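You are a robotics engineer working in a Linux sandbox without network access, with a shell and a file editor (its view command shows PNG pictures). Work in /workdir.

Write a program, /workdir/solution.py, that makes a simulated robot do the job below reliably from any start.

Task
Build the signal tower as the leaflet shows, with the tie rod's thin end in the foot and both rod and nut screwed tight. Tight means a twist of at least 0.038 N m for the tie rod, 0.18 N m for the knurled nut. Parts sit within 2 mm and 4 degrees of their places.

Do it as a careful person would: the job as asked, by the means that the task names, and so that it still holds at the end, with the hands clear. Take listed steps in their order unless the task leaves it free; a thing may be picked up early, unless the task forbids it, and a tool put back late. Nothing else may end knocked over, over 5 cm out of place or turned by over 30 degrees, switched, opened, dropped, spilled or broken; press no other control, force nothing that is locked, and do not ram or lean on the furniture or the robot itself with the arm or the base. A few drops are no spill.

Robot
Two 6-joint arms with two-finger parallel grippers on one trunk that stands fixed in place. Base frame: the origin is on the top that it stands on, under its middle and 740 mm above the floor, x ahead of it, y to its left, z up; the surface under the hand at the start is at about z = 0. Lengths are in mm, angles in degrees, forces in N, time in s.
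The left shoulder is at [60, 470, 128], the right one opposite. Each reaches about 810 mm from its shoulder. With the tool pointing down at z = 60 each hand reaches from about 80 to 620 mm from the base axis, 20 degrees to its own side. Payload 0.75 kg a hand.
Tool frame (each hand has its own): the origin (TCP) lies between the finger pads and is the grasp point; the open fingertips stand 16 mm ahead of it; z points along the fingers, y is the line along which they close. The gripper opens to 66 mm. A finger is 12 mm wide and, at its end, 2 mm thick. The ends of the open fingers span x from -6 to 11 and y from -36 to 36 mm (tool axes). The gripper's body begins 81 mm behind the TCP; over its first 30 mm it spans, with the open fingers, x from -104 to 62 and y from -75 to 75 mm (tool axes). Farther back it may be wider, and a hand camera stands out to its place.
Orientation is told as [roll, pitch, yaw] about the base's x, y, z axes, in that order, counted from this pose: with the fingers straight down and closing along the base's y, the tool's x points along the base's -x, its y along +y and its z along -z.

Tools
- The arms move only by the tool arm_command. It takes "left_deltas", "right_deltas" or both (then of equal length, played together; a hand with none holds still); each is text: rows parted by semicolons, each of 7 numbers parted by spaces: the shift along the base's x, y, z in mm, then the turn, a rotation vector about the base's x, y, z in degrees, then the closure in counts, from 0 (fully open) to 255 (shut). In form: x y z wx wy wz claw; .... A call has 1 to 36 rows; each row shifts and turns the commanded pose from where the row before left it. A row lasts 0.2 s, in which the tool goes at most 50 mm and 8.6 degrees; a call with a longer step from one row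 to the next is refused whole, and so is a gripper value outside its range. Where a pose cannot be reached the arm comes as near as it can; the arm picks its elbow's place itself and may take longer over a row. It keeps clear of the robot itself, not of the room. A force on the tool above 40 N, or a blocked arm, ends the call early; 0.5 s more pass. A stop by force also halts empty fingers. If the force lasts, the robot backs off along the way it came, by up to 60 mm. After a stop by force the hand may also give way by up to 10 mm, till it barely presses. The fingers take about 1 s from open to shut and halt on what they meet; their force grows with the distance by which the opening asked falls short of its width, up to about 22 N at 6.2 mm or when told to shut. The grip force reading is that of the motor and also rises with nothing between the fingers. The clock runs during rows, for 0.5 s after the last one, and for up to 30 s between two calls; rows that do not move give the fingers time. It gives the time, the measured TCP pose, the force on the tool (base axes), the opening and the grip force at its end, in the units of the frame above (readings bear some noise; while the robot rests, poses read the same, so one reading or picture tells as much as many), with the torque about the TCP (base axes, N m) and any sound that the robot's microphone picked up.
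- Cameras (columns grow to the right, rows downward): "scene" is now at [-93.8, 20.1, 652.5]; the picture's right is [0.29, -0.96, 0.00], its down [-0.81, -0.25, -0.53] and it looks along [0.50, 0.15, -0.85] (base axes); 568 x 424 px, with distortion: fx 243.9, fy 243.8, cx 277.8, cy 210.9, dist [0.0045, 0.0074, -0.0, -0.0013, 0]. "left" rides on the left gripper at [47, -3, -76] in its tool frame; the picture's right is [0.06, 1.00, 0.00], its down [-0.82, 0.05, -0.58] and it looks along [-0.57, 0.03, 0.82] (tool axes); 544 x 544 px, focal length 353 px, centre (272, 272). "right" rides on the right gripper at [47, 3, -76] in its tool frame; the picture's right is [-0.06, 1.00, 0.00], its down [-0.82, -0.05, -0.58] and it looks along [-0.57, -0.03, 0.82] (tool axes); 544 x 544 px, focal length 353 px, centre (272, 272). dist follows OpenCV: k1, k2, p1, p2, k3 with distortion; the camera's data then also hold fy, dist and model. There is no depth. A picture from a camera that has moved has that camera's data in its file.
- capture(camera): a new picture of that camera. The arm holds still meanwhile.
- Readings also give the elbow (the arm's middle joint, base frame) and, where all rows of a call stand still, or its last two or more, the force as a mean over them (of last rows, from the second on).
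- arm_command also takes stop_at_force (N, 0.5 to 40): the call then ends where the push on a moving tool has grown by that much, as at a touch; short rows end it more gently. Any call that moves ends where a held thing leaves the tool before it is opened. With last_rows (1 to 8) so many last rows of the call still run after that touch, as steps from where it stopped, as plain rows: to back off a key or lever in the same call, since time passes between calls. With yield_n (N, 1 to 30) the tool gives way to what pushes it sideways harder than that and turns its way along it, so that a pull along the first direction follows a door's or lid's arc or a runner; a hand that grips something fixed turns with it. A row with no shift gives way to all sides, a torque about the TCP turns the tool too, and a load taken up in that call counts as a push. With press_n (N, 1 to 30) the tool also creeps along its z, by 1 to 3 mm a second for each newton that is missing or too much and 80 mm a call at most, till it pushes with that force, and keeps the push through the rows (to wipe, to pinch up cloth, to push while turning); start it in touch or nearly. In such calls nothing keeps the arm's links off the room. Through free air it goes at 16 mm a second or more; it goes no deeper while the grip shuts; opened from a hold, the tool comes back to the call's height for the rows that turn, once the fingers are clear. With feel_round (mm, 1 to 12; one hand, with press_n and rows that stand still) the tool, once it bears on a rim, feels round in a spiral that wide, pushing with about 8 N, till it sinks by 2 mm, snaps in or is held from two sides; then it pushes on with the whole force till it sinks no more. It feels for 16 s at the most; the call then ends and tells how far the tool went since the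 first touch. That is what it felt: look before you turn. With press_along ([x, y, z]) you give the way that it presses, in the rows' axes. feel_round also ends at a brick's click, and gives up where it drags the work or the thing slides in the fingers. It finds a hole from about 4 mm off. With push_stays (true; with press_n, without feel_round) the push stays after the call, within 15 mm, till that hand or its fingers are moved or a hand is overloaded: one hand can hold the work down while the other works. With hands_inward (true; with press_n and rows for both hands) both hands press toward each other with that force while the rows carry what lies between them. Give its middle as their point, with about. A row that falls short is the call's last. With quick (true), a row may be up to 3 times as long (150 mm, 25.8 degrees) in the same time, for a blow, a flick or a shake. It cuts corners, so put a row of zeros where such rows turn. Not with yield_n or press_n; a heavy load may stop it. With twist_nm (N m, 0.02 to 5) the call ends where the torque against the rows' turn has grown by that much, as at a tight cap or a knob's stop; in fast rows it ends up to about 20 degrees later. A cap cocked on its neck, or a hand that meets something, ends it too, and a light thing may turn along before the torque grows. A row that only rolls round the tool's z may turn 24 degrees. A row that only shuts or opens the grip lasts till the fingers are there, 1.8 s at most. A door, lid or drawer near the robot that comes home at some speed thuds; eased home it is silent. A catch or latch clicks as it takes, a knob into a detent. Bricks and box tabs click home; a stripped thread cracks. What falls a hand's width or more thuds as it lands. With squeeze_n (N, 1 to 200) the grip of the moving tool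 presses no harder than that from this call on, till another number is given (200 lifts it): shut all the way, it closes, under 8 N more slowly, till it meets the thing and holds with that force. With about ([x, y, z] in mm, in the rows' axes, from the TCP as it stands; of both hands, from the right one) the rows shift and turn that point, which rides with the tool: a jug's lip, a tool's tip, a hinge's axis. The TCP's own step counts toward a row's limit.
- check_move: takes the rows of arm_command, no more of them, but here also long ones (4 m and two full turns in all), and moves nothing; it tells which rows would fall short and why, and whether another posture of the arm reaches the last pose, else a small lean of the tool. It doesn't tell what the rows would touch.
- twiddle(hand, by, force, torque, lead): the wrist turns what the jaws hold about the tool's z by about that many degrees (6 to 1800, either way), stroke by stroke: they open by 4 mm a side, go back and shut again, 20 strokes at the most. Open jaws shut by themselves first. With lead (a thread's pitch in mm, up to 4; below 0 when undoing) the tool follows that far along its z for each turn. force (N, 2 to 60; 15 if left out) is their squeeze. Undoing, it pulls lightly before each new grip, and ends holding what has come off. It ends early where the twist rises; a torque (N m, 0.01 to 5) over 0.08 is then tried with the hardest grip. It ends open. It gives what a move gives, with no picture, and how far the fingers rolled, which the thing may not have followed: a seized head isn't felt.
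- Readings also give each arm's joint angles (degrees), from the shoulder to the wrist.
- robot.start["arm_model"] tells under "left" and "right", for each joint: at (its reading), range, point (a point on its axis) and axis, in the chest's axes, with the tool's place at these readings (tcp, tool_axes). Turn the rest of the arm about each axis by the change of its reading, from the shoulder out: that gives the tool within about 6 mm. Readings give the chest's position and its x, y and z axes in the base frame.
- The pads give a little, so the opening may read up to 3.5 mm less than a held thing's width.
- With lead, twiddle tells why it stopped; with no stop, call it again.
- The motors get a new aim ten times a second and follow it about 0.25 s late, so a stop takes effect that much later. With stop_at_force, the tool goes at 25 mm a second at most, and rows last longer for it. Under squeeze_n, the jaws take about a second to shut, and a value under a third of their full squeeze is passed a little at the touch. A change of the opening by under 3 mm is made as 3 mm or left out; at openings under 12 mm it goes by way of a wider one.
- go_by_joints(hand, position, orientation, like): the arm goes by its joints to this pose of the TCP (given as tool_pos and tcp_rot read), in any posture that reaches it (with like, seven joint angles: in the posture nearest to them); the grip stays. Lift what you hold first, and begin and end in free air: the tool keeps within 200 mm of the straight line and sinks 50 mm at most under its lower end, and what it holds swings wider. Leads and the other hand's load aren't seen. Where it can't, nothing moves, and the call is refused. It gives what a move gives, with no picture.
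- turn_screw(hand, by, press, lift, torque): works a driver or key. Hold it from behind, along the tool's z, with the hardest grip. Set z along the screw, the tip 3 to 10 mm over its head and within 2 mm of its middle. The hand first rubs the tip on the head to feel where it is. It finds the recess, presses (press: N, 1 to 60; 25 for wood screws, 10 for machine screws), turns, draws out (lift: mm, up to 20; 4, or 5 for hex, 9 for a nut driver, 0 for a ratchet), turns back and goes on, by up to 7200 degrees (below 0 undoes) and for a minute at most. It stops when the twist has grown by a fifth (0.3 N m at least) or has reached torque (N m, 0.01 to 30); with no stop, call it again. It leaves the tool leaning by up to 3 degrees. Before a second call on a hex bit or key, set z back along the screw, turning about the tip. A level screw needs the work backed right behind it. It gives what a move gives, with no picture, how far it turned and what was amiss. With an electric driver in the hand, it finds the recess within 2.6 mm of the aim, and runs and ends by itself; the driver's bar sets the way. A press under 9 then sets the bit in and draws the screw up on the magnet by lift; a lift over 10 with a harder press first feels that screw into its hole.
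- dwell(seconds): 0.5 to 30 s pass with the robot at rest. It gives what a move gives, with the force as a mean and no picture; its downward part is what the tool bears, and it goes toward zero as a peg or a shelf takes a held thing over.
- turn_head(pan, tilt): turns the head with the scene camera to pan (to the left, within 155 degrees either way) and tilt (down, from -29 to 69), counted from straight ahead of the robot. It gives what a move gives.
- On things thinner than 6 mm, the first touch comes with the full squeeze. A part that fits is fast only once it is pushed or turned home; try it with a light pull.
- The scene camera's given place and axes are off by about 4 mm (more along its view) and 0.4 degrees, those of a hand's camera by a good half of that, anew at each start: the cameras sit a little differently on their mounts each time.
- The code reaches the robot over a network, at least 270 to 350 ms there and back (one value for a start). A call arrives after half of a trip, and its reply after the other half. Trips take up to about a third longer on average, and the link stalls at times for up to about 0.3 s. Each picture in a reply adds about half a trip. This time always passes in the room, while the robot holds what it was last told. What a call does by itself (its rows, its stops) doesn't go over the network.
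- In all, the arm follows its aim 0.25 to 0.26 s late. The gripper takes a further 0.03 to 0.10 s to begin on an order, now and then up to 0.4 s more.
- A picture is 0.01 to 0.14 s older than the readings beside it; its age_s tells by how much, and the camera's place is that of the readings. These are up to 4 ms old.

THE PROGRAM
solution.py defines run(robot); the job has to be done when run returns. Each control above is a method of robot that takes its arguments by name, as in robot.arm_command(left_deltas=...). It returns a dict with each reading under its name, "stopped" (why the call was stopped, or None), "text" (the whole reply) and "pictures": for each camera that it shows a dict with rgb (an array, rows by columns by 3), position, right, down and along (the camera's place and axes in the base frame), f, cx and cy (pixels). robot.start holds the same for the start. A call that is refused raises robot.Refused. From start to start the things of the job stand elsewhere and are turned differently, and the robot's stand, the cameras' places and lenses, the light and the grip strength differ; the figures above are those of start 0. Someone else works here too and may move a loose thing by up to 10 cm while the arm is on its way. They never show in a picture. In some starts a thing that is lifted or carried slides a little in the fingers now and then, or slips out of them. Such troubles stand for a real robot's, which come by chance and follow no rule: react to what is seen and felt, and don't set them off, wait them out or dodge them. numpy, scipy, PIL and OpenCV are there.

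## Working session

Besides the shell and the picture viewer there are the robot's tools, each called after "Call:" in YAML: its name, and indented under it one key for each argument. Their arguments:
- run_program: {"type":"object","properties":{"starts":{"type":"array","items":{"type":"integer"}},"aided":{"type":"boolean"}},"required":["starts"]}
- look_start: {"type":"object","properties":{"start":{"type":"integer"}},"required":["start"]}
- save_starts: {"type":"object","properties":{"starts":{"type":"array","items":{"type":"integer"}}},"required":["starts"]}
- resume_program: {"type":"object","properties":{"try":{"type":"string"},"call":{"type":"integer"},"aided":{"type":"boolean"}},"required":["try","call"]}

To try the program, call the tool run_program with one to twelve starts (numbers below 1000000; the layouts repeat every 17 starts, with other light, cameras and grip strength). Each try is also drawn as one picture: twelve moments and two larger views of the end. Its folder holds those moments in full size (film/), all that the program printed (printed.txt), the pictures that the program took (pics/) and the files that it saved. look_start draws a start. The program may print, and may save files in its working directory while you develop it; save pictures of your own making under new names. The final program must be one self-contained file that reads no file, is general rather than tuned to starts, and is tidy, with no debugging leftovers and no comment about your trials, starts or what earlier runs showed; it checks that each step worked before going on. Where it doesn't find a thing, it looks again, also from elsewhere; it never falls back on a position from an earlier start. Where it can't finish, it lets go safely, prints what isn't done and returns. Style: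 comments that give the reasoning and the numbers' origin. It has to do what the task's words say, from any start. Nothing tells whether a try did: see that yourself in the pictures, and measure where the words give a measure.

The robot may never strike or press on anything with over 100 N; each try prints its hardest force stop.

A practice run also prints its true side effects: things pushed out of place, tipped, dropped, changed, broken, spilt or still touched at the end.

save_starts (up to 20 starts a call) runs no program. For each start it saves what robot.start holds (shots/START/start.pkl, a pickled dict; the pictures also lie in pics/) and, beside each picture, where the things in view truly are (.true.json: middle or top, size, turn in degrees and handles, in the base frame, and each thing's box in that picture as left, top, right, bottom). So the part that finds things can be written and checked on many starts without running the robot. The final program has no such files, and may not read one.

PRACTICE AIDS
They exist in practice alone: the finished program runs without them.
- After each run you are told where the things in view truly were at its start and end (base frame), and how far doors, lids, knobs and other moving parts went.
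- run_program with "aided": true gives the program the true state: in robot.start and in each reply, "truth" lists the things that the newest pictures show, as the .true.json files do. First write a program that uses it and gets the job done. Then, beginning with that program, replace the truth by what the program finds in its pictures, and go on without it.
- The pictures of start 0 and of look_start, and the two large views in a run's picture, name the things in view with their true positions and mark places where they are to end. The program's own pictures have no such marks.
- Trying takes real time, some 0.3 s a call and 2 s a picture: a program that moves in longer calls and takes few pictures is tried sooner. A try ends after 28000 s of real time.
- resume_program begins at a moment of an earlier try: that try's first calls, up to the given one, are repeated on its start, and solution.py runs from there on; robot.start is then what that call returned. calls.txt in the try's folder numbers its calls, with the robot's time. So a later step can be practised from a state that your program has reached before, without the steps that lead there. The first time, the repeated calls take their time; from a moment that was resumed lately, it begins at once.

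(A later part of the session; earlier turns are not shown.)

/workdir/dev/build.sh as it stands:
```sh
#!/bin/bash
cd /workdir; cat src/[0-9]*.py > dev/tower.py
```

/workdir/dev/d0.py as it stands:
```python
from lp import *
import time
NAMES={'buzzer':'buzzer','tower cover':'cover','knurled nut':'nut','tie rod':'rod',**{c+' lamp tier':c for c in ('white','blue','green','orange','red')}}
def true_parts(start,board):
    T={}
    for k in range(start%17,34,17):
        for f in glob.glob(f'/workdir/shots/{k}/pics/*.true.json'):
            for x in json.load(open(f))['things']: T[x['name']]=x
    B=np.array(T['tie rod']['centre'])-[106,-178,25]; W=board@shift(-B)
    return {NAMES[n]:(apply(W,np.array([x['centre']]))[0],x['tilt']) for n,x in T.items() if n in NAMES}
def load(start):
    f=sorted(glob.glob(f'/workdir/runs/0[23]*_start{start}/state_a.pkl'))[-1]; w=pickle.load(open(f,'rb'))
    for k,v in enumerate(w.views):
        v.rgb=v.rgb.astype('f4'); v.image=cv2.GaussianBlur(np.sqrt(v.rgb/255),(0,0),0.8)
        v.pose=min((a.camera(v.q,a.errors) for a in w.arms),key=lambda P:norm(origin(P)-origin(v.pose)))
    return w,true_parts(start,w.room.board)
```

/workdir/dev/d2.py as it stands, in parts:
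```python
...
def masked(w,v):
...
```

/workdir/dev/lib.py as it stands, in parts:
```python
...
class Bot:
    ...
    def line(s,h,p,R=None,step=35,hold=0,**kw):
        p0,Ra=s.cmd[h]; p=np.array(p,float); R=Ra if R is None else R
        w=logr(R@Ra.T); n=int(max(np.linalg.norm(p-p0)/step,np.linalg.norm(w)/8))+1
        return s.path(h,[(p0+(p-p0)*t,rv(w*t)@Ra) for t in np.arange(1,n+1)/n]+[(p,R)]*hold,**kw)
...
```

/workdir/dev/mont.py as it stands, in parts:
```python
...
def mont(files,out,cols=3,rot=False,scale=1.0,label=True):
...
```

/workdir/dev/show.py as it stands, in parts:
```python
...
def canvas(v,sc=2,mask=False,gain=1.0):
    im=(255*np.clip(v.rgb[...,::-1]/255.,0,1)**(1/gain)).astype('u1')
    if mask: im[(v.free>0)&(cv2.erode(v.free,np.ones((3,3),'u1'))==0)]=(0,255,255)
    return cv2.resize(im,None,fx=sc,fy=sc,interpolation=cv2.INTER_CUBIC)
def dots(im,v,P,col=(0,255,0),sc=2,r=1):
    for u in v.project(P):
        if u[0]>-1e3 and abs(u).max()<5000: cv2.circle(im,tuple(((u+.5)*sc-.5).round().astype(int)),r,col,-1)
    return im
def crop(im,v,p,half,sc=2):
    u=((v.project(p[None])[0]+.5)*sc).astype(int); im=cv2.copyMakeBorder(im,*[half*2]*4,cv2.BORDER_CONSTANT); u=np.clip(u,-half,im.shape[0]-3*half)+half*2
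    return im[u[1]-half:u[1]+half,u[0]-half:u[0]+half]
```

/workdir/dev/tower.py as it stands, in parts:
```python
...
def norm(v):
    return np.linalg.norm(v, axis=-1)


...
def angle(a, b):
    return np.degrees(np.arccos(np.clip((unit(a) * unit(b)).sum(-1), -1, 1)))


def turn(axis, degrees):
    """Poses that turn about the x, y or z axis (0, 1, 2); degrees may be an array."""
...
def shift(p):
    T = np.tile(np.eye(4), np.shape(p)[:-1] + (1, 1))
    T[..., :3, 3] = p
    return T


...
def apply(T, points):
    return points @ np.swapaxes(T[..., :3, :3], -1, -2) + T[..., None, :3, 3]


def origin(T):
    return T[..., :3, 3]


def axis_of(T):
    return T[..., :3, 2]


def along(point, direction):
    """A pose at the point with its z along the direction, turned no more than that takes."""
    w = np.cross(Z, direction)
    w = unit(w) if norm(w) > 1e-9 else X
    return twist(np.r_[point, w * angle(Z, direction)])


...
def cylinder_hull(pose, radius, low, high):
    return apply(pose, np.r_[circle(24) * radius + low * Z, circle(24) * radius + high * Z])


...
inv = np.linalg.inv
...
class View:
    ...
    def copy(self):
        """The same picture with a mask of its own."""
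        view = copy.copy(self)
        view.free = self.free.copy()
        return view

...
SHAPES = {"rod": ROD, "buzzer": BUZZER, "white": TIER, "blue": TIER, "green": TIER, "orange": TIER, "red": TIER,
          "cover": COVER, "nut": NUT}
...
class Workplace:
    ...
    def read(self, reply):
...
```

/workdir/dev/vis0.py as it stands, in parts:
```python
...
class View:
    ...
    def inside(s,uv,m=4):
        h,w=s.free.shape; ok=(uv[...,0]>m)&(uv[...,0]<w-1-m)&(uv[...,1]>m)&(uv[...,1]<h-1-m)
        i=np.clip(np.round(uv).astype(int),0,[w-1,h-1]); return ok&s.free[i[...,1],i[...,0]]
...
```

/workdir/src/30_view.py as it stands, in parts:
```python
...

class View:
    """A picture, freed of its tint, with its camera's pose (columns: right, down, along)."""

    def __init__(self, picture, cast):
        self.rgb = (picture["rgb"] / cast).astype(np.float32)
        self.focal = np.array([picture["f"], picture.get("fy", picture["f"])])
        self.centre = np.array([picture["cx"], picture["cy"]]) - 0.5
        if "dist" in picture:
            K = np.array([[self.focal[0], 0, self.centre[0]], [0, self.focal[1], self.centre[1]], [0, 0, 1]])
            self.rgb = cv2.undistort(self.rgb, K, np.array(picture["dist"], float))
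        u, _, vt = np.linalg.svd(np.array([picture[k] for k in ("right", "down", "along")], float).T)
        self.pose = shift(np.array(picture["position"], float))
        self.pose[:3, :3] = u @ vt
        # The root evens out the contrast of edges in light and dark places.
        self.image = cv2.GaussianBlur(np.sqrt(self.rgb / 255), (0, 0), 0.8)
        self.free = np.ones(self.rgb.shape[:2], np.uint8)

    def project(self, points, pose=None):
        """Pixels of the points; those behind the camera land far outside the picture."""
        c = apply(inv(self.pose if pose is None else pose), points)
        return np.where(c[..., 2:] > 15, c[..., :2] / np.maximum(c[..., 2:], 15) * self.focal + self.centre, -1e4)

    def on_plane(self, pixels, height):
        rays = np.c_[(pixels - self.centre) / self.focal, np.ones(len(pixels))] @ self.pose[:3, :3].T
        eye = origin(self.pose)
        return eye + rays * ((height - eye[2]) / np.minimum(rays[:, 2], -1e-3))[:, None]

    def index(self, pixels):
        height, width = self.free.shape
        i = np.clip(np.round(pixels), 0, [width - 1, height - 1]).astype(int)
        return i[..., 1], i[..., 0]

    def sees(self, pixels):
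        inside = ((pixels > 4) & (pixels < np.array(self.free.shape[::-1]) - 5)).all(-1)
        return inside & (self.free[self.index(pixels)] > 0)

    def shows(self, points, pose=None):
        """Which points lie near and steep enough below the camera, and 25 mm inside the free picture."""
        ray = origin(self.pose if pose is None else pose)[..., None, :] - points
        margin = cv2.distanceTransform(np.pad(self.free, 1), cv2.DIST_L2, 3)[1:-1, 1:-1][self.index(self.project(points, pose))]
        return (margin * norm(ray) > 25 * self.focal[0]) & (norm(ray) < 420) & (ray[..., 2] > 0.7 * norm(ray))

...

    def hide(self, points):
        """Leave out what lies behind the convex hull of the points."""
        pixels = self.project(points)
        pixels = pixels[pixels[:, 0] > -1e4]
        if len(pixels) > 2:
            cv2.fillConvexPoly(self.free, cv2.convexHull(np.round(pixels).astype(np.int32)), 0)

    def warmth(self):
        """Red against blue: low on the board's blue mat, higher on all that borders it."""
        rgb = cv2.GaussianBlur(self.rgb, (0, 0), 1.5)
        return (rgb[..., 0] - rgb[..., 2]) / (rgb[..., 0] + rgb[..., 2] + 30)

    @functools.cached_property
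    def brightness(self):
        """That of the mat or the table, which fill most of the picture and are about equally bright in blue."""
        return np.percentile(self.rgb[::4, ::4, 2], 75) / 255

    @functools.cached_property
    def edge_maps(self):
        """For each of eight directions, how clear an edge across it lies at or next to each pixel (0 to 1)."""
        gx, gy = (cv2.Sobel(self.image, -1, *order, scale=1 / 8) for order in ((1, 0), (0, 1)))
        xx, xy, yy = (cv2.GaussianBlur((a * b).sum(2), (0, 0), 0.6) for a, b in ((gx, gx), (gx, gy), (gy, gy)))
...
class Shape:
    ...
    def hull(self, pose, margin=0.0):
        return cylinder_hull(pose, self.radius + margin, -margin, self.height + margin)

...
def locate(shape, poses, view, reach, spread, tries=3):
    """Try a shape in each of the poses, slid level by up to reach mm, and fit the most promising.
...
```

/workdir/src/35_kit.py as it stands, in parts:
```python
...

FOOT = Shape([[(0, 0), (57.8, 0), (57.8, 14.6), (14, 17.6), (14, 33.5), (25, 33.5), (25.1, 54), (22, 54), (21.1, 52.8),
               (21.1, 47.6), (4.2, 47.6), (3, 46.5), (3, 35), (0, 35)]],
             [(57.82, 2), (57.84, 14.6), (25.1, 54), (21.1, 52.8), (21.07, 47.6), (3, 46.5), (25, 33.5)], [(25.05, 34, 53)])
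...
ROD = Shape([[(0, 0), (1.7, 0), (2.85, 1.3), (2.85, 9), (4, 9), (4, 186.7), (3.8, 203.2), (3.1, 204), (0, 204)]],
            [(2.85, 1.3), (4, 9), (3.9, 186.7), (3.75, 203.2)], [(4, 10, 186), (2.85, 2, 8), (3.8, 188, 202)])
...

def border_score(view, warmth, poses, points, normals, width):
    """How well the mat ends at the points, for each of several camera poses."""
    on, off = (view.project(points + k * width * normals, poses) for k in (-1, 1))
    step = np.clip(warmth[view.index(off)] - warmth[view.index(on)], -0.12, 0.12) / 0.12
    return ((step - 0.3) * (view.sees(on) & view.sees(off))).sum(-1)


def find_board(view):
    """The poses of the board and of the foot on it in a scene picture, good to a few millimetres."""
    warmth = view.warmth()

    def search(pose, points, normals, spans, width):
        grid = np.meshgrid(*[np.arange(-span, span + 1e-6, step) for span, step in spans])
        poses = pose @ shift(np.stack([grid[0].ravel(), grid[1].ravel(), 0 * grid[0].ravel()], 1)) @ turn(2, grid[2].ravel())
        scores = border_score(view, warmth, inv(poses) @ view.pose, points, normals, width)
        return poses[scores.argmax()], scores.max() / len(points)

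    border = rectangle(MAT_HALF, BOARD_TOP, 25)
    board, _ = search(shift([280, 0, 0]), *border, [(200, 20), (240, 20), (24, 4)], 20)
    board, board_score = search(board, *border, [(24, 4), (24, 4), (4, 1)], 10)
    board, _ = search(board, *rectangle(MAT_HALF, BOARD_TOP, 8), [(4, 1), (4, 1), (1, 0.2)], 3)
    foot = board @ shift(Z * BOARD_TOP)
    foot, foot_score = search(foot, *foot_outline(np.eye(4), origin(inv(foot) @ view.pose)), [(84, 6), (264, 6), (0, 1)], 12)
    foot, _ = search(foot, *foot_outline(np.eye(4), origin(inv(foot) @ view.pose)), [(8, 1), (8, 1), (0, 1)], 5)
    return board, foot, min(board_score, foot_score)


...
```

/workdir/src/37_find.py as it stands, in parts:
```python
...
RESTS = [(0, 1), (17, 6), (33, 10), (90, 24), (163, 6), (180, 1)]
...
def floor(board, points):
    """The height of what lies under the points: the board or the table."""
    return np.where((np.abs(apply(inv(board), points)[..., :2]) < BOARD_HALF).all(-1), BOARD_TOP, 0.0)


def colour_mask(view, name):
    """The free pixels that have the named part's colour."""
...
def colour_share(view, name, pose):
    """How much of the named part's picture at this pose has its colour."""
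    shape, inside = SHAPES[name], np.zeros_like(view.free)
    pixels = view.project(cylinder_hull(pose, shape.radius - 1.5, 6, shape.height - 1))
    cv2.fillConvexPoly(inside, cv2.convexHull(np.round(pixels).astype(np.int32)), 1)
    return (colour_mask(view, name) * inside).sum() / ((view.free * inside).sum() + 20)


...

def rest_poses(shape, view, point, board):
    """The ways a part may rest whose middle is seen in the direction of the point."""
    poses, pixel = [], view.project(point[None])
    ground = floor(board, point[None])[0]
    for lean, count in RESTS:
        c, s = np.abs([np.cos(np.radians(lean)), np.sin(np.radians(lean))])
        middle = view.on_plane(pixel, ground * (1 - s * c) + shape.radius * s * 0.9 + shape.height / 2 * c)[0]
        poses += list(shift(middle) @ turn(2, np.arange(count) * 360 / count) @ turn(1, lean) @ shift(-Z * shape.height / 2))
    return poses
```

View /tmp/m.png

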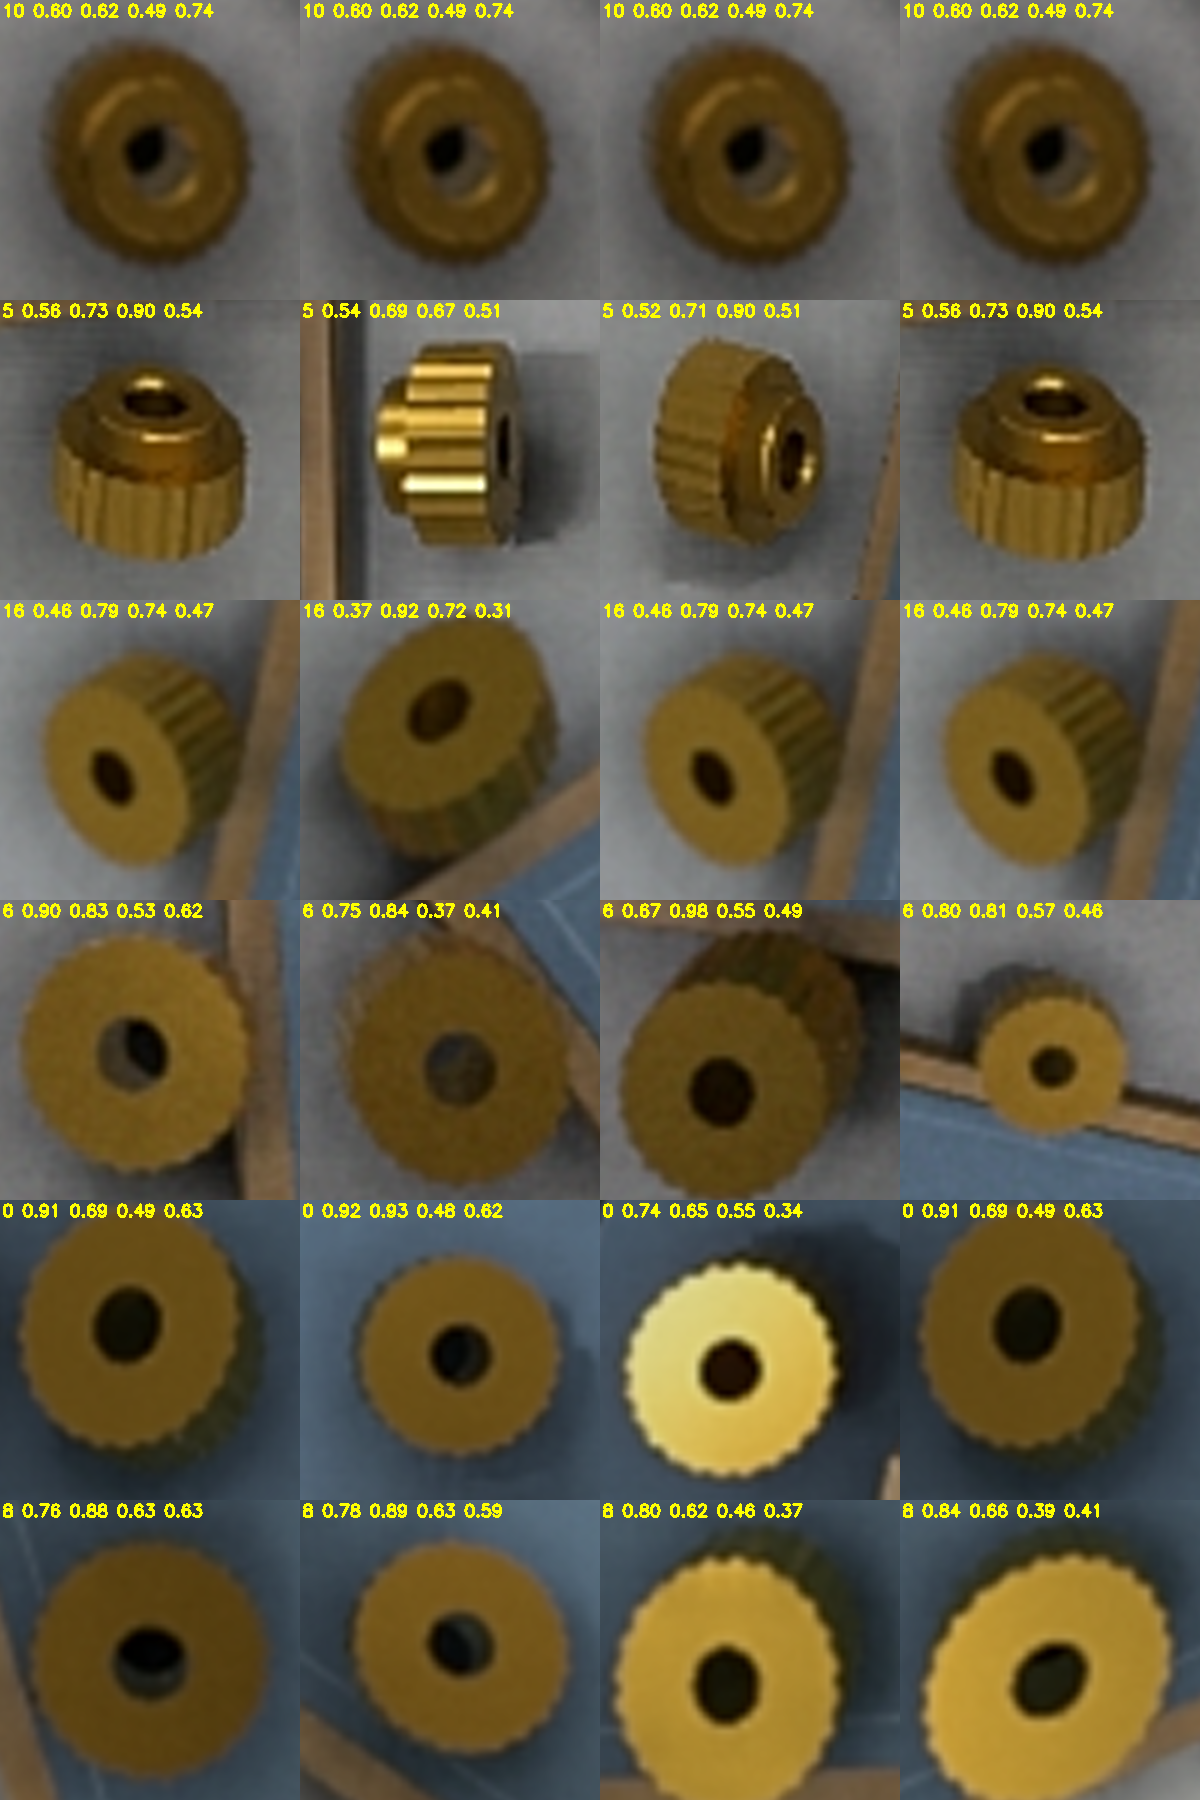

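```bash
cd /workdir; python - <<'E'
p='/workdir/src/37_find.py'; s=open(p).read()
b=s.index('def rest_poses')
s=s[:b]+'''def rest_poses(shape, view, point, board):
    """For each way of resting, the poses of a part whose middle is seen in the direction of the point."""
    ground = floor(board, point[None])[0]
    for lean, count in RESTS:
        c, s = np.abs([np.cos(np.radians(lean)), np.sin(np.radians(lean))])
        middle = view.on_plane(view.project(point[None]), ground * (1 - s * c) + shape.radius * s * 0.9 + shape.height / 2 * c)[0]
        yield shift(middle) @ turn(2, np.arange(count) * 360 / count) @ turn(1, lean) @ shift(-Z * shape.height / 2)


def explained(view, shape, pose):
    """How much of the edges in and round a shape's picture are the shape's own."""
    own = np.zeros_like(view.free)
    own[view.index(view.project(shape.edges(pose, view, 2)[0]))] = 1
    own = cv2.dilate(own, cv2.getStructuringElement(cv2.MORPH_ELLIPSE, (7, 7)))
    edges = view.edge_maps.max(0) * view.inside(shape.hull(pose, 1))
    return (edges * own).sum() / (edges.sum() + 1)
'''
s=s.replace('''    shape, inside = SHAPES[name], np.zeros_like(view.free)
    pixels = view.project(cylinder_hull(pose, shape.radius - 1.5, 6, shape.height - 1))
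    cv2.fillConvexPoly(inside, cv2.convexHull(np.round(pixels).astype(np.int32)), 1)
    return (colour_mask(view, name) * inside).sum() / ((view.free * inside).sum() + 20)
''','''    inside = view.inside(SHAPES[name].hull(pose, -2))
    return (colour_mask(view, name) * inside).sum() / (inside.sum() + 20)
''')
open(p,'w').write(s)
p='/workdir/src/30_view.py'; s=open(p).read()
a=s.index('    def hide(self'); b=s.index('    def warmth')
s=s[:a]+'''    def inside(self, points):
        """A mask of the free pixels in the convex hull of the points."""
        mask, pixels = np.zeros_like(self.free), self.project(points)
        pixels = pixels[pixels[:, 0] > -1e4]
        if len(pixels) > 2:
            cv2.fillConvexPoly(mask, cv2.convexHull(np.round(pixels).astype(np.int32)), 1)
        return mask & self.free

    def hide(self, points):
        self.free -= self.inside(points)

'''+s[b:]
open(p,'w').write(s)
E
sh dev/build.sh; cd dev; cat > d8.py <<'E'
from d2 import *
rows=[]
for s in range(int(sys.argv[1]),17,2):
    w,T=load(s)
    for n,(m,tt) in T.items():
        if n=='rod' or (n in ('green','orange','blue') and tt<3): continue
        vs=sorted([(norm(origin(v.pose)-m),k,u) for k,v in enumerate(w.views) for u in [masked(w,v)] if u.shows(m[None])[0]],key=lambda a:a[0])[:3]
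        for d,k,u in vs:
            F=[]
            for nn in ([n] if n not in ('white','cover') else ['white','cover']):
                sh=SHAPES[nn]
                for c,ps in enumerate(rest_poses(sh,u,m,w.room.board)):
                    P,sc,cov=locate(sh,ps,u,15,[3,3,3,6],2); F.append((nn,c,angle(axis_of(P),Z),sc,explained(u,sh,P),norm(sh.middle(P)-m),sh.middle(P)[2]-m[2]))
            rows.append(dict(s=s,k=k,n=n,d=d,tt=tt,F=F))
pickle.dump(rows,open(f'/tmp/rows{sys.argv[1]}.pkl','wb'))
E
export OMP_NUM_THREADS=1 OPENBLAS_NUM_THREADS=1; time (python d8.py 0 & python d8.py 1; wait); cat > d9.py <<'E'
import pickle,numpy as np
np.set_printoptions(precision=2,suppress=True,linewidth=200)
R=pickle.load(open('/tmp/rows0.pkl','rb'))+pickle.load(open('/tmp/rows1.pkl','rb'))
for lam in (0,.5,1):
  print('lam',lam)
  for n in 'buzzer white cover nut red green orange'.split():
    M=[];M2=[]
    for r in R:
        if r['n']!=n: continue
        val=lambda f:f[3]+lam*f[4]
        good=max([val(f) for f in r['F'] if f[0]==n and abs(f[2]-r['tt'])<8]+[0]); bad=max([val(f) for f in r['F'] if f[0]!=n or abs(f[2]-r['tt'])>45]); t=max([val(f) for f in r['F'] if f[0]==n and 8<=abs(f[2]-r['tt'])<=45]+[0])
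        M.append(good-bad); M2.append(good-t)
    print('  ',n,len(M),'gross',np.sort(M)[:6],np.median(M).round(2),'tilt',np.sort(M2)[:6],np.median(M2).round(2))
E
python d9.py
```

```text
lam 0
   buzzer 47 gross [-0.15 -0.06 -0.04 -0.04 -0.02 -0.02] 0.14 tilt [-0.04 -0.02 -0.02 -0.01  0.01  0.01] 0.23
   white 40 gross [-0.13 -0.04 -0.04 -0.03 -0.03  0.  ] 0.11 tilt [-0.06 -0.05  0.03  0.06  0.15  0.16] 0.26
   cover 40 gross [0.03 0.09 0.09 0.1  0.12 0.14] 0.18 tilt [0.05 0.09 0.11 0.14 0.15 0.15] 0.32
   nut 45 gross [-0.05 -0.04 -0.02  0.04  0.08  0.08] 0.21 tilt [-0.18 -0.13 -0.12 -0.11 -0.11 -0.09] 0.11
   red 46 gross [-0.01 -0.01  0.01  0.02  0.05  0.09] 0.16 tilt [-0.06 -0.03  0.01  0.01  0.02  0.07] 0.27
   green 10 gross [0.08 0.11 0.12 0.15 0.16 0.19] 0.17 tilt [0.03 0.14 0.14 0.15 0.27 0.28] 0.28
   orange 6 gross [0.12 0.17 0.21 0.22 0.28 0.35] 0.22 tilt [0.35 0.35 0.36 0.36 0.43 0.44] 0.36
lam 0.5
   buzzer 47 gross [-0.13 -0.03 -0.02 -0.02  0.01  0.02] 0.22 tilt [-0.03 -0.02 -0.01 -0.01  0.02  0.02] 0.25
   white 40 gross [0.01 0.08 0.09 0.1  0.12 0.13] 0.24 tilt [-0.06 -0.05  0.03  0.07  0.16  0.16] 0.29
   cover 40 gross [0.11 0.12 0.13 0.15 0.15 0.15] 0.23 tilt [0.05 0.09 0.12 0.13 0.15 0.15] 0.36
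   nut 45 gross [-0.03 -0.02  0.05  0.06  0.08  0.08] 0.19 tilt [-0.18 -0.13 -0.12 -0.1  -0.1  -0.08] 0.12
   red 46 gross [0.05 0.11 0.14 0.16 0.19 0.22] 0.32 tilt [-0.06 -0.03  0.01  0.01  0.02  0.07] 0.27
   green 10 gross [0.16 0.24 0.25 0.28 0.33 0.35] 0.34 tilt [0.06 0.11 0.12 0.12 0.24 0.26] 0.25
   orange 6 gross [0.27 0.34 0.34 0.35 0.43 0.46] 0.34 tilt [0.36 0.39 0.4  0.4  0.45 0.48] 0.4
lam 1
   buzzer 47 gross [-0.12 -0.03 -0.02  0.03  0.05  0.06] 0.28 tilt [-0.02 -0.02 -0.02  0.01  0.03  0.03] 0.25
   white 40 gross [0.14 0.2  0.21 0.24 0.26 0.27] 0.37 tilt [-0.06 -0.04  0.03  0.08  0.17  0.18] 0.31
   cover 40 gross [0.13 0.17 0.17 0.17 0.18 0.19] 0.27 tilt [0.05 0.1  0.12 0.12 0.15 0.16] 0.38
   nut 45 gross [-0.11 -0.04  0.02  0.02  0.03  0.08] 0.19 tilt [-0.17 -0.13 -0.11 -0.1  -0.09 -0.08] 0.13
   red 46 gross [0.11 0.24 0.27 0.31 0.33 0.33] 0.47 tilt [-0.06 -0.03  0.01  0.01  0.02  0.07] 0.28
   green 10 gross [0.24 0.34 0.4  0.43 0.46 0.46] 0.46 tilt [0.06 0.08 0.09 0.1  0.2  0.22] 0.21
   orange 6 gross [0.43 0.46 0.47 0.51 0.58 0.58] 0.49 tilt [0.35 0.43 0.45 0.45 0.47 0.52] 0.45
real	1m23.098s
user	2m17.159s
sys	0m1.637s
```

```bash
cd /workdir/dev; cat > r1.py <<'E'
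from d2 import *
ims=[]
for s in (0,3,5,8,11,12,14,15):
    w,T=load(s); P=w.room.board@along(np.array([106,-76,25.]),-Y); ends=apply(P,np.array([[0,0,5],[0,0,199.]]))
    for e in ends:
      vs=sorted([v for v in w.views if v.shows(e[None])[0]],key=lambda v:norm(origin(v.pose)-e))
      for v in (vs[0],vs[-1]):
        Q,sc,cov=locate(ROD,[P],v,6,[2,2,2,1]); im=dots(canvas(v,4),v,ROD.edges(Q,v)[0],sc=4,r=0); im=crop(im,v,e,110,4).copy(); cv2.putText(im,f'{s} {sc:.2f} {norm(origin(v.pose)-e):.0f}',(2,16),0,0.55,(0,255,255),2); ims.append(im)
mont(ims,'/tmp/m.png',8)
E
python r1.py
```

```text
(no output)
```

View /tmp/m.png

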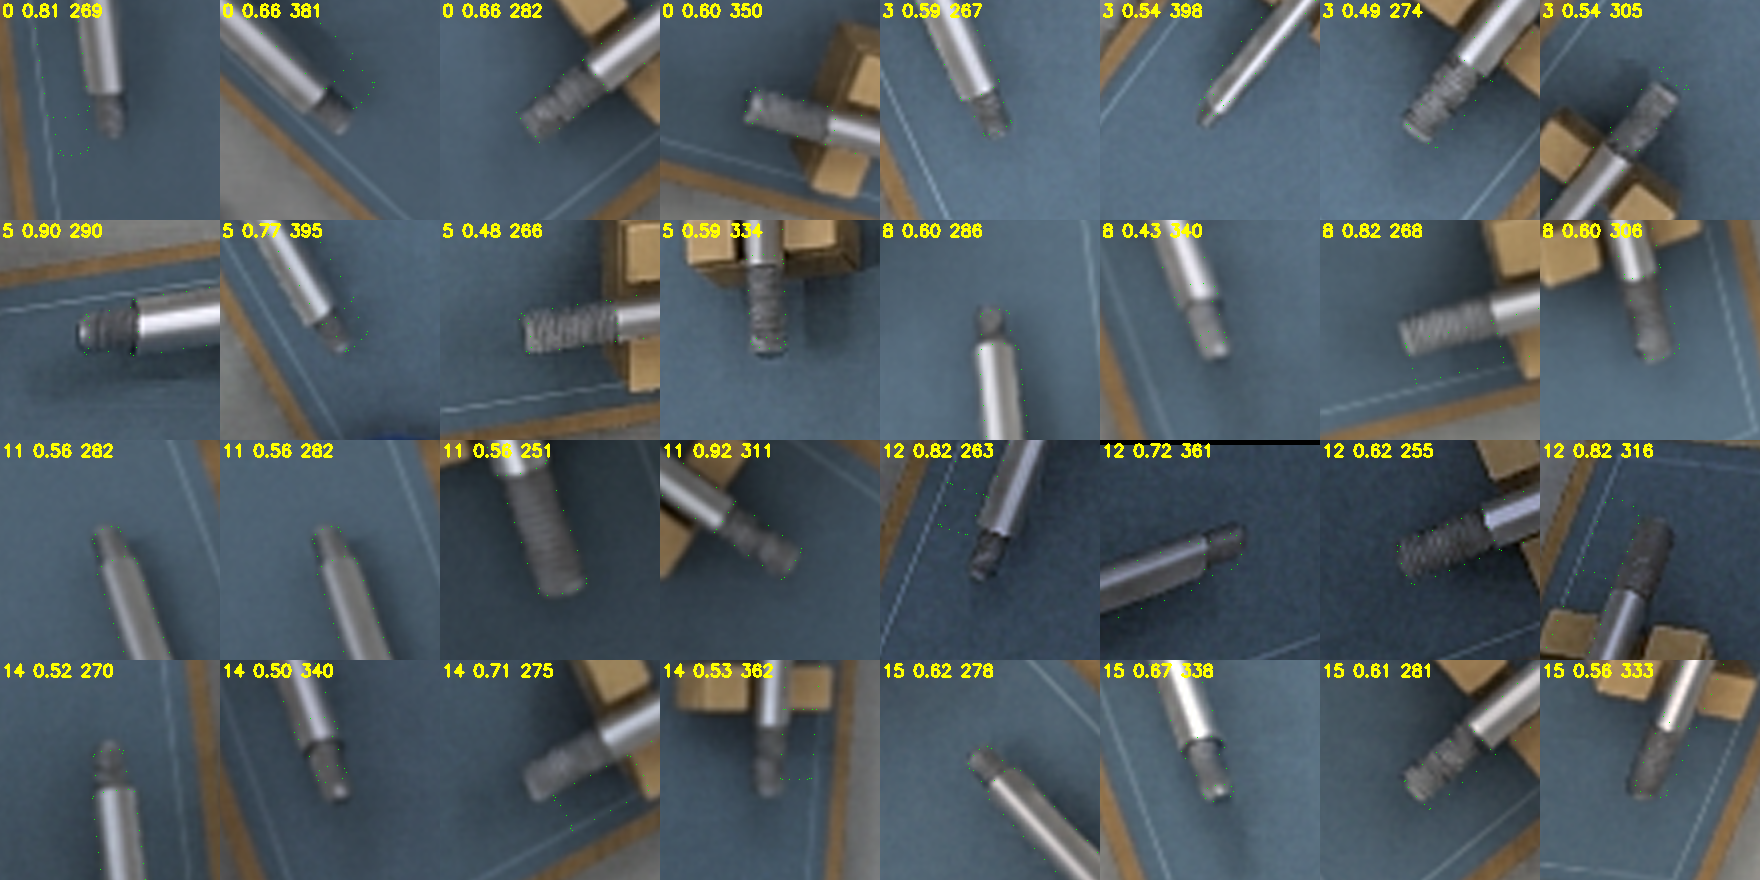

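```bash
cd /workdir; python - <<'E'
p='/workdir/src/30_view.py'; s=open(p).read()
s=s.replace('''    def index(self, pixels):''','''    def flat(self, image, plane, size, cell):
        """A map of the plane's xy, size mm wide round its origin, filled from an image of this view."""
        count = np.round(np.array(size) / cell).astype(int)
        to_camera = (inv(self.pose) @ plane @ shift(np.r_[-(count - 1) / 2 * cell, 0]))[:3, [0, 1, 3]] * [cell, cell, 1]
        return cv2.warpPerspective(image, self.lens @ to_camera, tuple(count), flags=cv2.INTER_LINEAR | cv2.WARP_INVERSE_MAP)

    def index(self, pixels):''')
s=s.replace('''        if "dist" in picture:
            K = np.array([[self.focal[0], 0, self.centre[0]], [0, self.focal[1], self.centre[1]], [0, 0, 1]])
            self.rgb = cv2.undistort(self.rgb, K, np.array(picture["dist"], float))
''','''        if "dist" in picture:
            self.rgb = cv2.undistort(self.rgb, self.lens, np.array(picture["dist"], float))
''')
s=s.replace('''    def project(self, points, pose=None):''','''    @property
    def lens(self):
        return np.array([[self.focal[0], 0, self.centre[0]], [0, self.focal[1], self.centre[1]], [0, 0, 1]])

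    def project(self, points, pose=None):''')
open(p,'w').write(s)
p='/workdir/src/37_find.py'; s=open(p).read()
s+='''

def steel(view):
    """How much each pixel looks like the rod (0 to 1): unlike what lies round it, but not colourful."""
    rgb = np.clip(view.rgb, 0, 255).astype(np.uint8)
    distance = norm(view.on_plane(view.centre[None], 20)[0] - origin(view.pose))
    here, around = (cv2.GaussianBlur(image.astype(np.float32), (0, 0), 0.7)
                    for image in (rgb, cv2.medianBlur(rgb, 2 * int(20 * view.focal[0] / distance) + 1)))
    # Shadows change the brightness alone, so it counts for less than the colour.
    unlike = np.hypot((warmth(here) - warmth(around)) / 0.1, np.log((here.sum(2) + 30) / (around.sum(2) + 30)) / 0.6)
    return np.minimum(unlike, 1) * (np.abs(warmth(here) + 0.07) < 0.16) * view.free


def match_rod(view, image, plane, headings, size, cell):
    """Lay the rod's outline on a map of the plane; returns the best match and the pose of the rod's middle, x along it."""
    x, y = np.meshgrid(np.arange(-108, 108.1, cell), np.arange(-10, 10.1, cell))
    corners = ROD.sections[0][1:-1]
    radius = np.interp(x + ROD.height / 2, corners[:, 1], corners[:, 0], left=-cell, right=-cell)
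    body = np.clip((radius - np.abs(y)) / cell + 0.5, 0, 1)
    template = ((body * 1.7 - 0.7) / body.sum()).astype(np.float32)
    matches = []
    for frame in plane @ turn(2, headings):
        votes = cv2.matchTemplate(view.flat(image, frame, size, cell), template, cv2.TM_CCORR)
        _, best, _, at = cv2.minMaxLoc(votes)
        matches.append((best, frame @ shift(np.r_[(np.array(at) - (np.array(votes.shape[::-1]) - 1) / 2) * cell, 0])))
    return max(matches, key=lambda match: match[0])


def find_rod(view, board):
    """The lying rod's pose, how well it matches (about 0.7 in full view), and how much better than end for end."""
    image, middle = steel(view), view.on_plane(view.centre[None], 15)[0]
    score, pose = match_rod(view, image, shift(middle), np.arange(0, 180, 2.5), (620, 440), 2)

    def at_height(height):
        return shift(view.on_plane(view.project(origin(pose)[None]), height)[0] - origin(pose)) @ pose

    slot = inv(board @ shift(SLOT)) @ at_height(SLOT[2])
    on_rests = abs(slot[0, 3]) < 5 and abs(slot[1, 3]) < 40 and abs(slot[0, 0]) < 0.06
    pose = at_height(SLOT[2] if on_rests else floor(board, origin(pose)[None])[0] + ROD.radius)
    (worse, _), (score, pose) = sorted((match_rod(view, image, pose, way + np.arange(-2, 2.1, 0.25), (240, 30), 0.5)
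                                        for way in (0, 180)), key=lambda match: match[0])
    return pose @ turn(1, 90) @ shift(-Z * ROD.height / 2), score, score - worse
'''
open(p,'w').write(s)
p='/workdir/src/30_view.py'; s=open(p).read()
a=s.index('    def warmth'); b=s.index('    @functools.cached_property\n    def brightness')
s=s[:a]+s[b:]
s=s.replace('''class View:''','''def warmth(rgb):
    """Red against blue: about -0.17 on the board's mat, 0 on grey and 0.25 on wood."""
    return (rgb[..., 0] - rgb[..., 2]) / (rgb[..., 0] + rgb[..., 2] + 30)


class View:''')
open(p,'w').write(s)
p='/workdir/src/35_kit.py'; s=open(p).read()
s=s.replace('warmth = view.warmth()','tones = warmth(cv2.GaussianBlur(view.rgb, (0, 0), 1.5))').replace('view, warmth,','view, tones,').replace('warmth[view','tones[view')
s=s.replace('''
FOOT = Shape''','''SLOT = np.array([106.0, -178.0, 25.0])          # the middle of a rod that lies in the board's two wooden rests
RESTS_AT = [SLOT * [1, 1, 0] + Y * y for y in (52, -76)]

FOOT = Shape''',1)
open(p,'w').write(s)
E
sh dev/build.sh; cd dev; cat > r2.py <<'E'
from d2 import *
rows=[]
for s in range(int(sys.argv[1]),17,2):
    w,T=load(s); P=w.room.board@along(np.array([106,-76,25.]),-Y); line=apply(P,np.linspace(0,204,21)[:,None]*Z)
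    for k,v in enumerate(w.views):
        u=masked(w,v); t0=time.time(); Q,sc,mg=find_rod(u,w.room.board); t0=time.time()-t0
        sh=u.sees(u.project(line)); e=inv(w.room.board)@Q
        rows.append((s,k,sh.mean(),sh[0]+0,sh[-1]+0,norm(origin(u.pose)-line[10]),sc,mg*100,*(ROD.middle(e)-SLOT),angle(axis_of(e),-Y),t0))
pickle.dump(rows,open(f'/tmp/rows{sys.argv[1]}.pkl','wb'))
E
export OMP_NUM_THREADS=1 OPENBLAS_NUM_THREADS=1; time (python r2.py 0 & python r2.py 1; wait); cat > r3.py <<'E'
import pickle,numpy as np
np.set_printoptions(precision=2,suppress=True,linewidth=200,threshold=100000)
R=np.array(pickle.load(open('/tmp/rows0.pkl','rb'))+pickle.load(open('/tmp/rows1.pkl','rb')))
ok=(np.abs(R[:,8])<6)&(np.abs(R[:,9])<100)
print('false',np.sort(R[~ok,6])[::-1][:20]); A=R[R[:,2]>.45]; print(A[np.argsort(-A[:,2])][:,:-1], R[:,-1].mean())
E
python r3.py
```

```text
false [0.57 0.56 0.54 0.53 0.53 0.53 0.53 0.52 0.52 0.52 0.52 0.51 0.51 0.51 0.5  0.49 0.49 0.49 0.49 0.48]
[[   0.     17.      1.      1.      1.    287.25    0.55    0.35    0.25   -0.88    0.      0.05]
 [   0.     10.      1.      1.      1.    259.88    0.48    0.69   20.89   21.17  -12.      0.05]
 [   2.     10.      1.      1.      1.    255.51    0.51    0.21   21.27   -0.03  -12.      0.  ]
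 [   2.      6.      1.      1.      1.    436.11    0.3     0.08   61.91  177.32  -21.    179.75]
 [   6.     10.      1.      1.      1.    282.85    0.53    0.14    0.35    0.17    0.      0.05]
 [   6.     16.      1.      1.      1.    473.5     0.48    1.02    0.21  -20.49    0.    179.95]
 [   2.     15.      1.      1.      1.    347.32    0.56    0.23  279.08 -184.61  -21.    180.  ]
 [  14.     10.      1.      1.      1.    268.47    0.43    1.01   20.42  -50.06  -12.    179.95]
 [  10.     17.      1.      1.      1.    316.8     0.45    0.08   21.08    2.59  -12.      0.  ]
 [  12.     10.      1.      1.      1.    274.42    0.44    1.17   21.26  -51.    -12.    179.95]
 [  12.     16.      1.      1.      1.    315.4     0.5     0.31    0.72    1.11    0.      0.2 ]
 [  14.      6.      1.      1.      1.    412.1     0.18    0.14   59.91   71.19  -21.      1.05]
 [  10.     10.      1.      1.      1.    250.65    0.53    0.39   21.5    -0.55  -12.      0.  ]
 [  10.     14.      1.      1.      1.    427.15    0.57    0.52  278.44 -402.47  -21.    180.  ]
 [   8.     17.      1.      1.      1.    291.78    0.51    0.23    0.07    0.08    0.      0.15]
 [   8.     10.      1.      1.      1.    263.61    0.56    0.44    0.09   -0.72    0.      0.15]
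 [  14.     13.      1.      1.      1.    436.79    0.2     0.     59.95  266.45  -21.      0.3 ]
 [  14.     12.      1.      1.      1.    388.82    0.18    0.08 -210.72  107.46  -12.      1.55]
 [   3.     10.      1.      1.      1.    262.72    0.57    0.62    0.33   -1.01    0.      0.05]
 [   3.     17.      1.      1.      1.    340.89    0.56    0.16   -0.34    0.2     0.      0.05]
 [   9.      6.      1.      1.      1.    406.71    0.28    0.16 -236.73   20.73  -12.      0.6 ]
 [   9.     10.      1.      1.      1.    250.51    0.58    0.37    0.48   -0.19    0.      0.1 ]
 [   9.      5.      1.      1.      1.    350.34    0.49    0.1    60.16  195.5   -21.    179.15]
 [   7.     18.      1.      1.      1.    329.02    0.58    0.58   -0.3    -0.74    0.      0.  ]
 [   5.     10.      1.      1.      1.    306.56    0.53    0.04   20.83   -6.38  -12.    180.  ]
 [   7.     10.      1.      1.      1.    258.71    0.49    0.28   21.23   23.83  -12.      0.  ]
 [   1.     10.      1.      1.      1.    267.91    0.52    0.41   21.2    -2.67  -12.      0.  ]
 [  14.     17.      1.      1.      1.    474.3     0.38    1.6     2.69   43.91  -12.      0.05]
 [  16.     10.      1.      1.      1.    265.65    0.52    0.48    0.35   -0.26    0.      0.  ]
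 [  16.     16.      1.      1.      1.    336.69    0.55    0.46    0.32    0.18    0.      0.  ]
 [  11.     10.      1.      1.      1.    248.6     0.55    0.45    0.51   -0.25    0.      0.  ]
 [  11.      6.      1.      1.      1.    418.51    0.27    0.12 -250.2   194.11  -21.    180.  ]
 [  15.     16.      1.      1.      1.    306.77    0.52    0.07   21.06   -1.29  -12.      0.  ]
 [  13.     10.      1.      1.      1.    243.33    0.58    0.36    0.28   -0.07    0.      0.05]
 [   4.     15.      0.95    0.      1.    406.48    0.62    0.4    -0.8     2.04    0.      0.1 ]
 [  11.     17.      0.95    0.      1.    321.84    0.51    0.35    0.41   -0.26    0.      0.  ]
 [  10.      6.      0.95    0.      1.    426.57    0.24    0.11 -254.87  241.55  -21.     17.5 ]
 [   5.      6.      0.9     1.      0.    374.75    0.37    1.45    1.04    0.26    0.    179.75]
 [   1.     16.      0.9     1.      0.    281.66    0.54    0.07    0.      1.77    0.    180.  ]
 [   7.     13.      0.9     1.      0.    400.08    0.23    0.29 -170.78  -20.4   -12.     14.25]
 [  15.     10.      0.9     1.      0.    244.88    0.55    0.06    0.33    1.38    0.    179.75]
 [   3.      7.      0.9     1.      1.    282.38    0.51    0.33    0.13    0.69    0.      0.2 ]
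 [  14.     16.      0.86    0.      1.    369.06    0.39    0.74   19.73  -50.24  -12.    179.95]
 [   9.      3.      0.86    1.      0.    484.53    0.18    0.1    64.27  273.28  -21.    178.9 ]
 [   5.     13.      0.81    1.      0.    400.67    0.42    0.5    23.88  357.4   -12.    179.5 ]
 [  14.     11.      0.81    1.      0.    394.39    0.39    0.57   23.27  141.3   -12.      1.55]
 [  16.      6.      0.76    1.      0.    401.94    0.26    0.   -250.23  217.58  -21.      0.25]
 [   2.      7.      0.76    0.      1.    270.87    0.43    0.56  -64.66 -315.01  -21.     24.25]
 [   4.     10.      0.76    1.      1.    272.86    0.51    0.08   21.1    -5.67  -12.      0.15]
 [   7.      5.      0.76    1.      0.    348.35    0.39    0.04   22.43   34.86  -12.      0.5 ]
 [  15.     11.      0.71    1.      0.    366.99    0.41    0.42   20.23   41.82  -12.    178.25]
 [   6.     13.      0.67    0.      0.    359.39    0.42    0.57   24.81  315.1   -12.      0.3 ]
 [   7.     17.      0.67    0.      0.    404.97    0.52    0.    279.16 -103.85  -21.      0.25]
 [   5.     18.      0.67    1.      0.    392.01    0.29    0.03 -256.15  141.17  -21.    161.5 ]
 [   9.      7.      0.62    0.      1.    291.76    0.36    0.39    0.39   -0.24    0.      0.1 ]
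 [  16.      7.      0.62    1.      1.    316.86    0.29    0.23    0.56    1.34    0.      0.  ]
 [  11.      5.      0.57    1.      0.    385.12    0.25    0.06 -210.17  -52.71  -12.    137.5 ]
 [   1.      4.      0.57    1.      0.    384.35    0.45    0.46   23.55  181.01  -12.      0.25]
 [   3.      4.      0.57    1.      0.    339.74    0.49    0.06   61.97  192.78  -21.    179.8 ]
 [   0.      7.      0.57    1.      1.    299.13    0.29    0.36    0.24    0.64    0.      0.05]
 [   4.      9.      0.57    1.      0.    368.03    0.19    0.4  -232.44  273.53  -12.    149.85]
 [   4.     18.      0.57    1.      0.    291.18    0.35    0.09    0.46   10.95    0.    179.85]
 [   8.      6.      0.57    1.      0.    334.      0.42    0.12    0.26   18.3     0.    179.85]
 [  15.      7.      0.57    0.      1.    290.38    0.29    0.52    0.4    -5.5     0.      0.25]
 [  10.     13.      0.52    1.      0.    370.34    0.25    0.     60.12   71.31  -21.      1.  ]
 [  10.      3.      0.52    1.      0.    467.33    0.33    0.3   -85.63   82.35  -12.     11.5 ]
 [   5.     12.      0.52    1.      0.    349.93    0.43    0.67   23.07  373.5   -12.      0.75]
 [   5.     11.      0.52    1.      0.    323.      0.38    0.48   62.46  279.26  -21.      0.25]
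 [   3.     12.      0.52    1.      0.    353.7     0.41    0.1    61.37  153.15  -21.    179.95]
 [   5.      7.      0.48    0.      1.    304.62    0.3     0.13 -112.94 -146.17  -21.     90.  ]
 [   0.      4.      0.48    1.      0.    330.98    0.49    0.58 -268.01  346.27  -21.     13.7 ]
 [   2.      4.      0.48    1.      0.    354.02    0.33    0.      2.64   51.57  -12.      0.5 ]
 [  11.      3.      0.48    1.      0.    468.66    0.28    1.16  -31.86   77.9   -12.     23.75]
 [  13.      7.      0.48    0.      1.    305.33    0.28    0.59 -124.77 -132.6   -12.     89.7 ]] 0.5321262309345575
real	1m33.530s
user	2m18.686s
sys	0m1.925s
```

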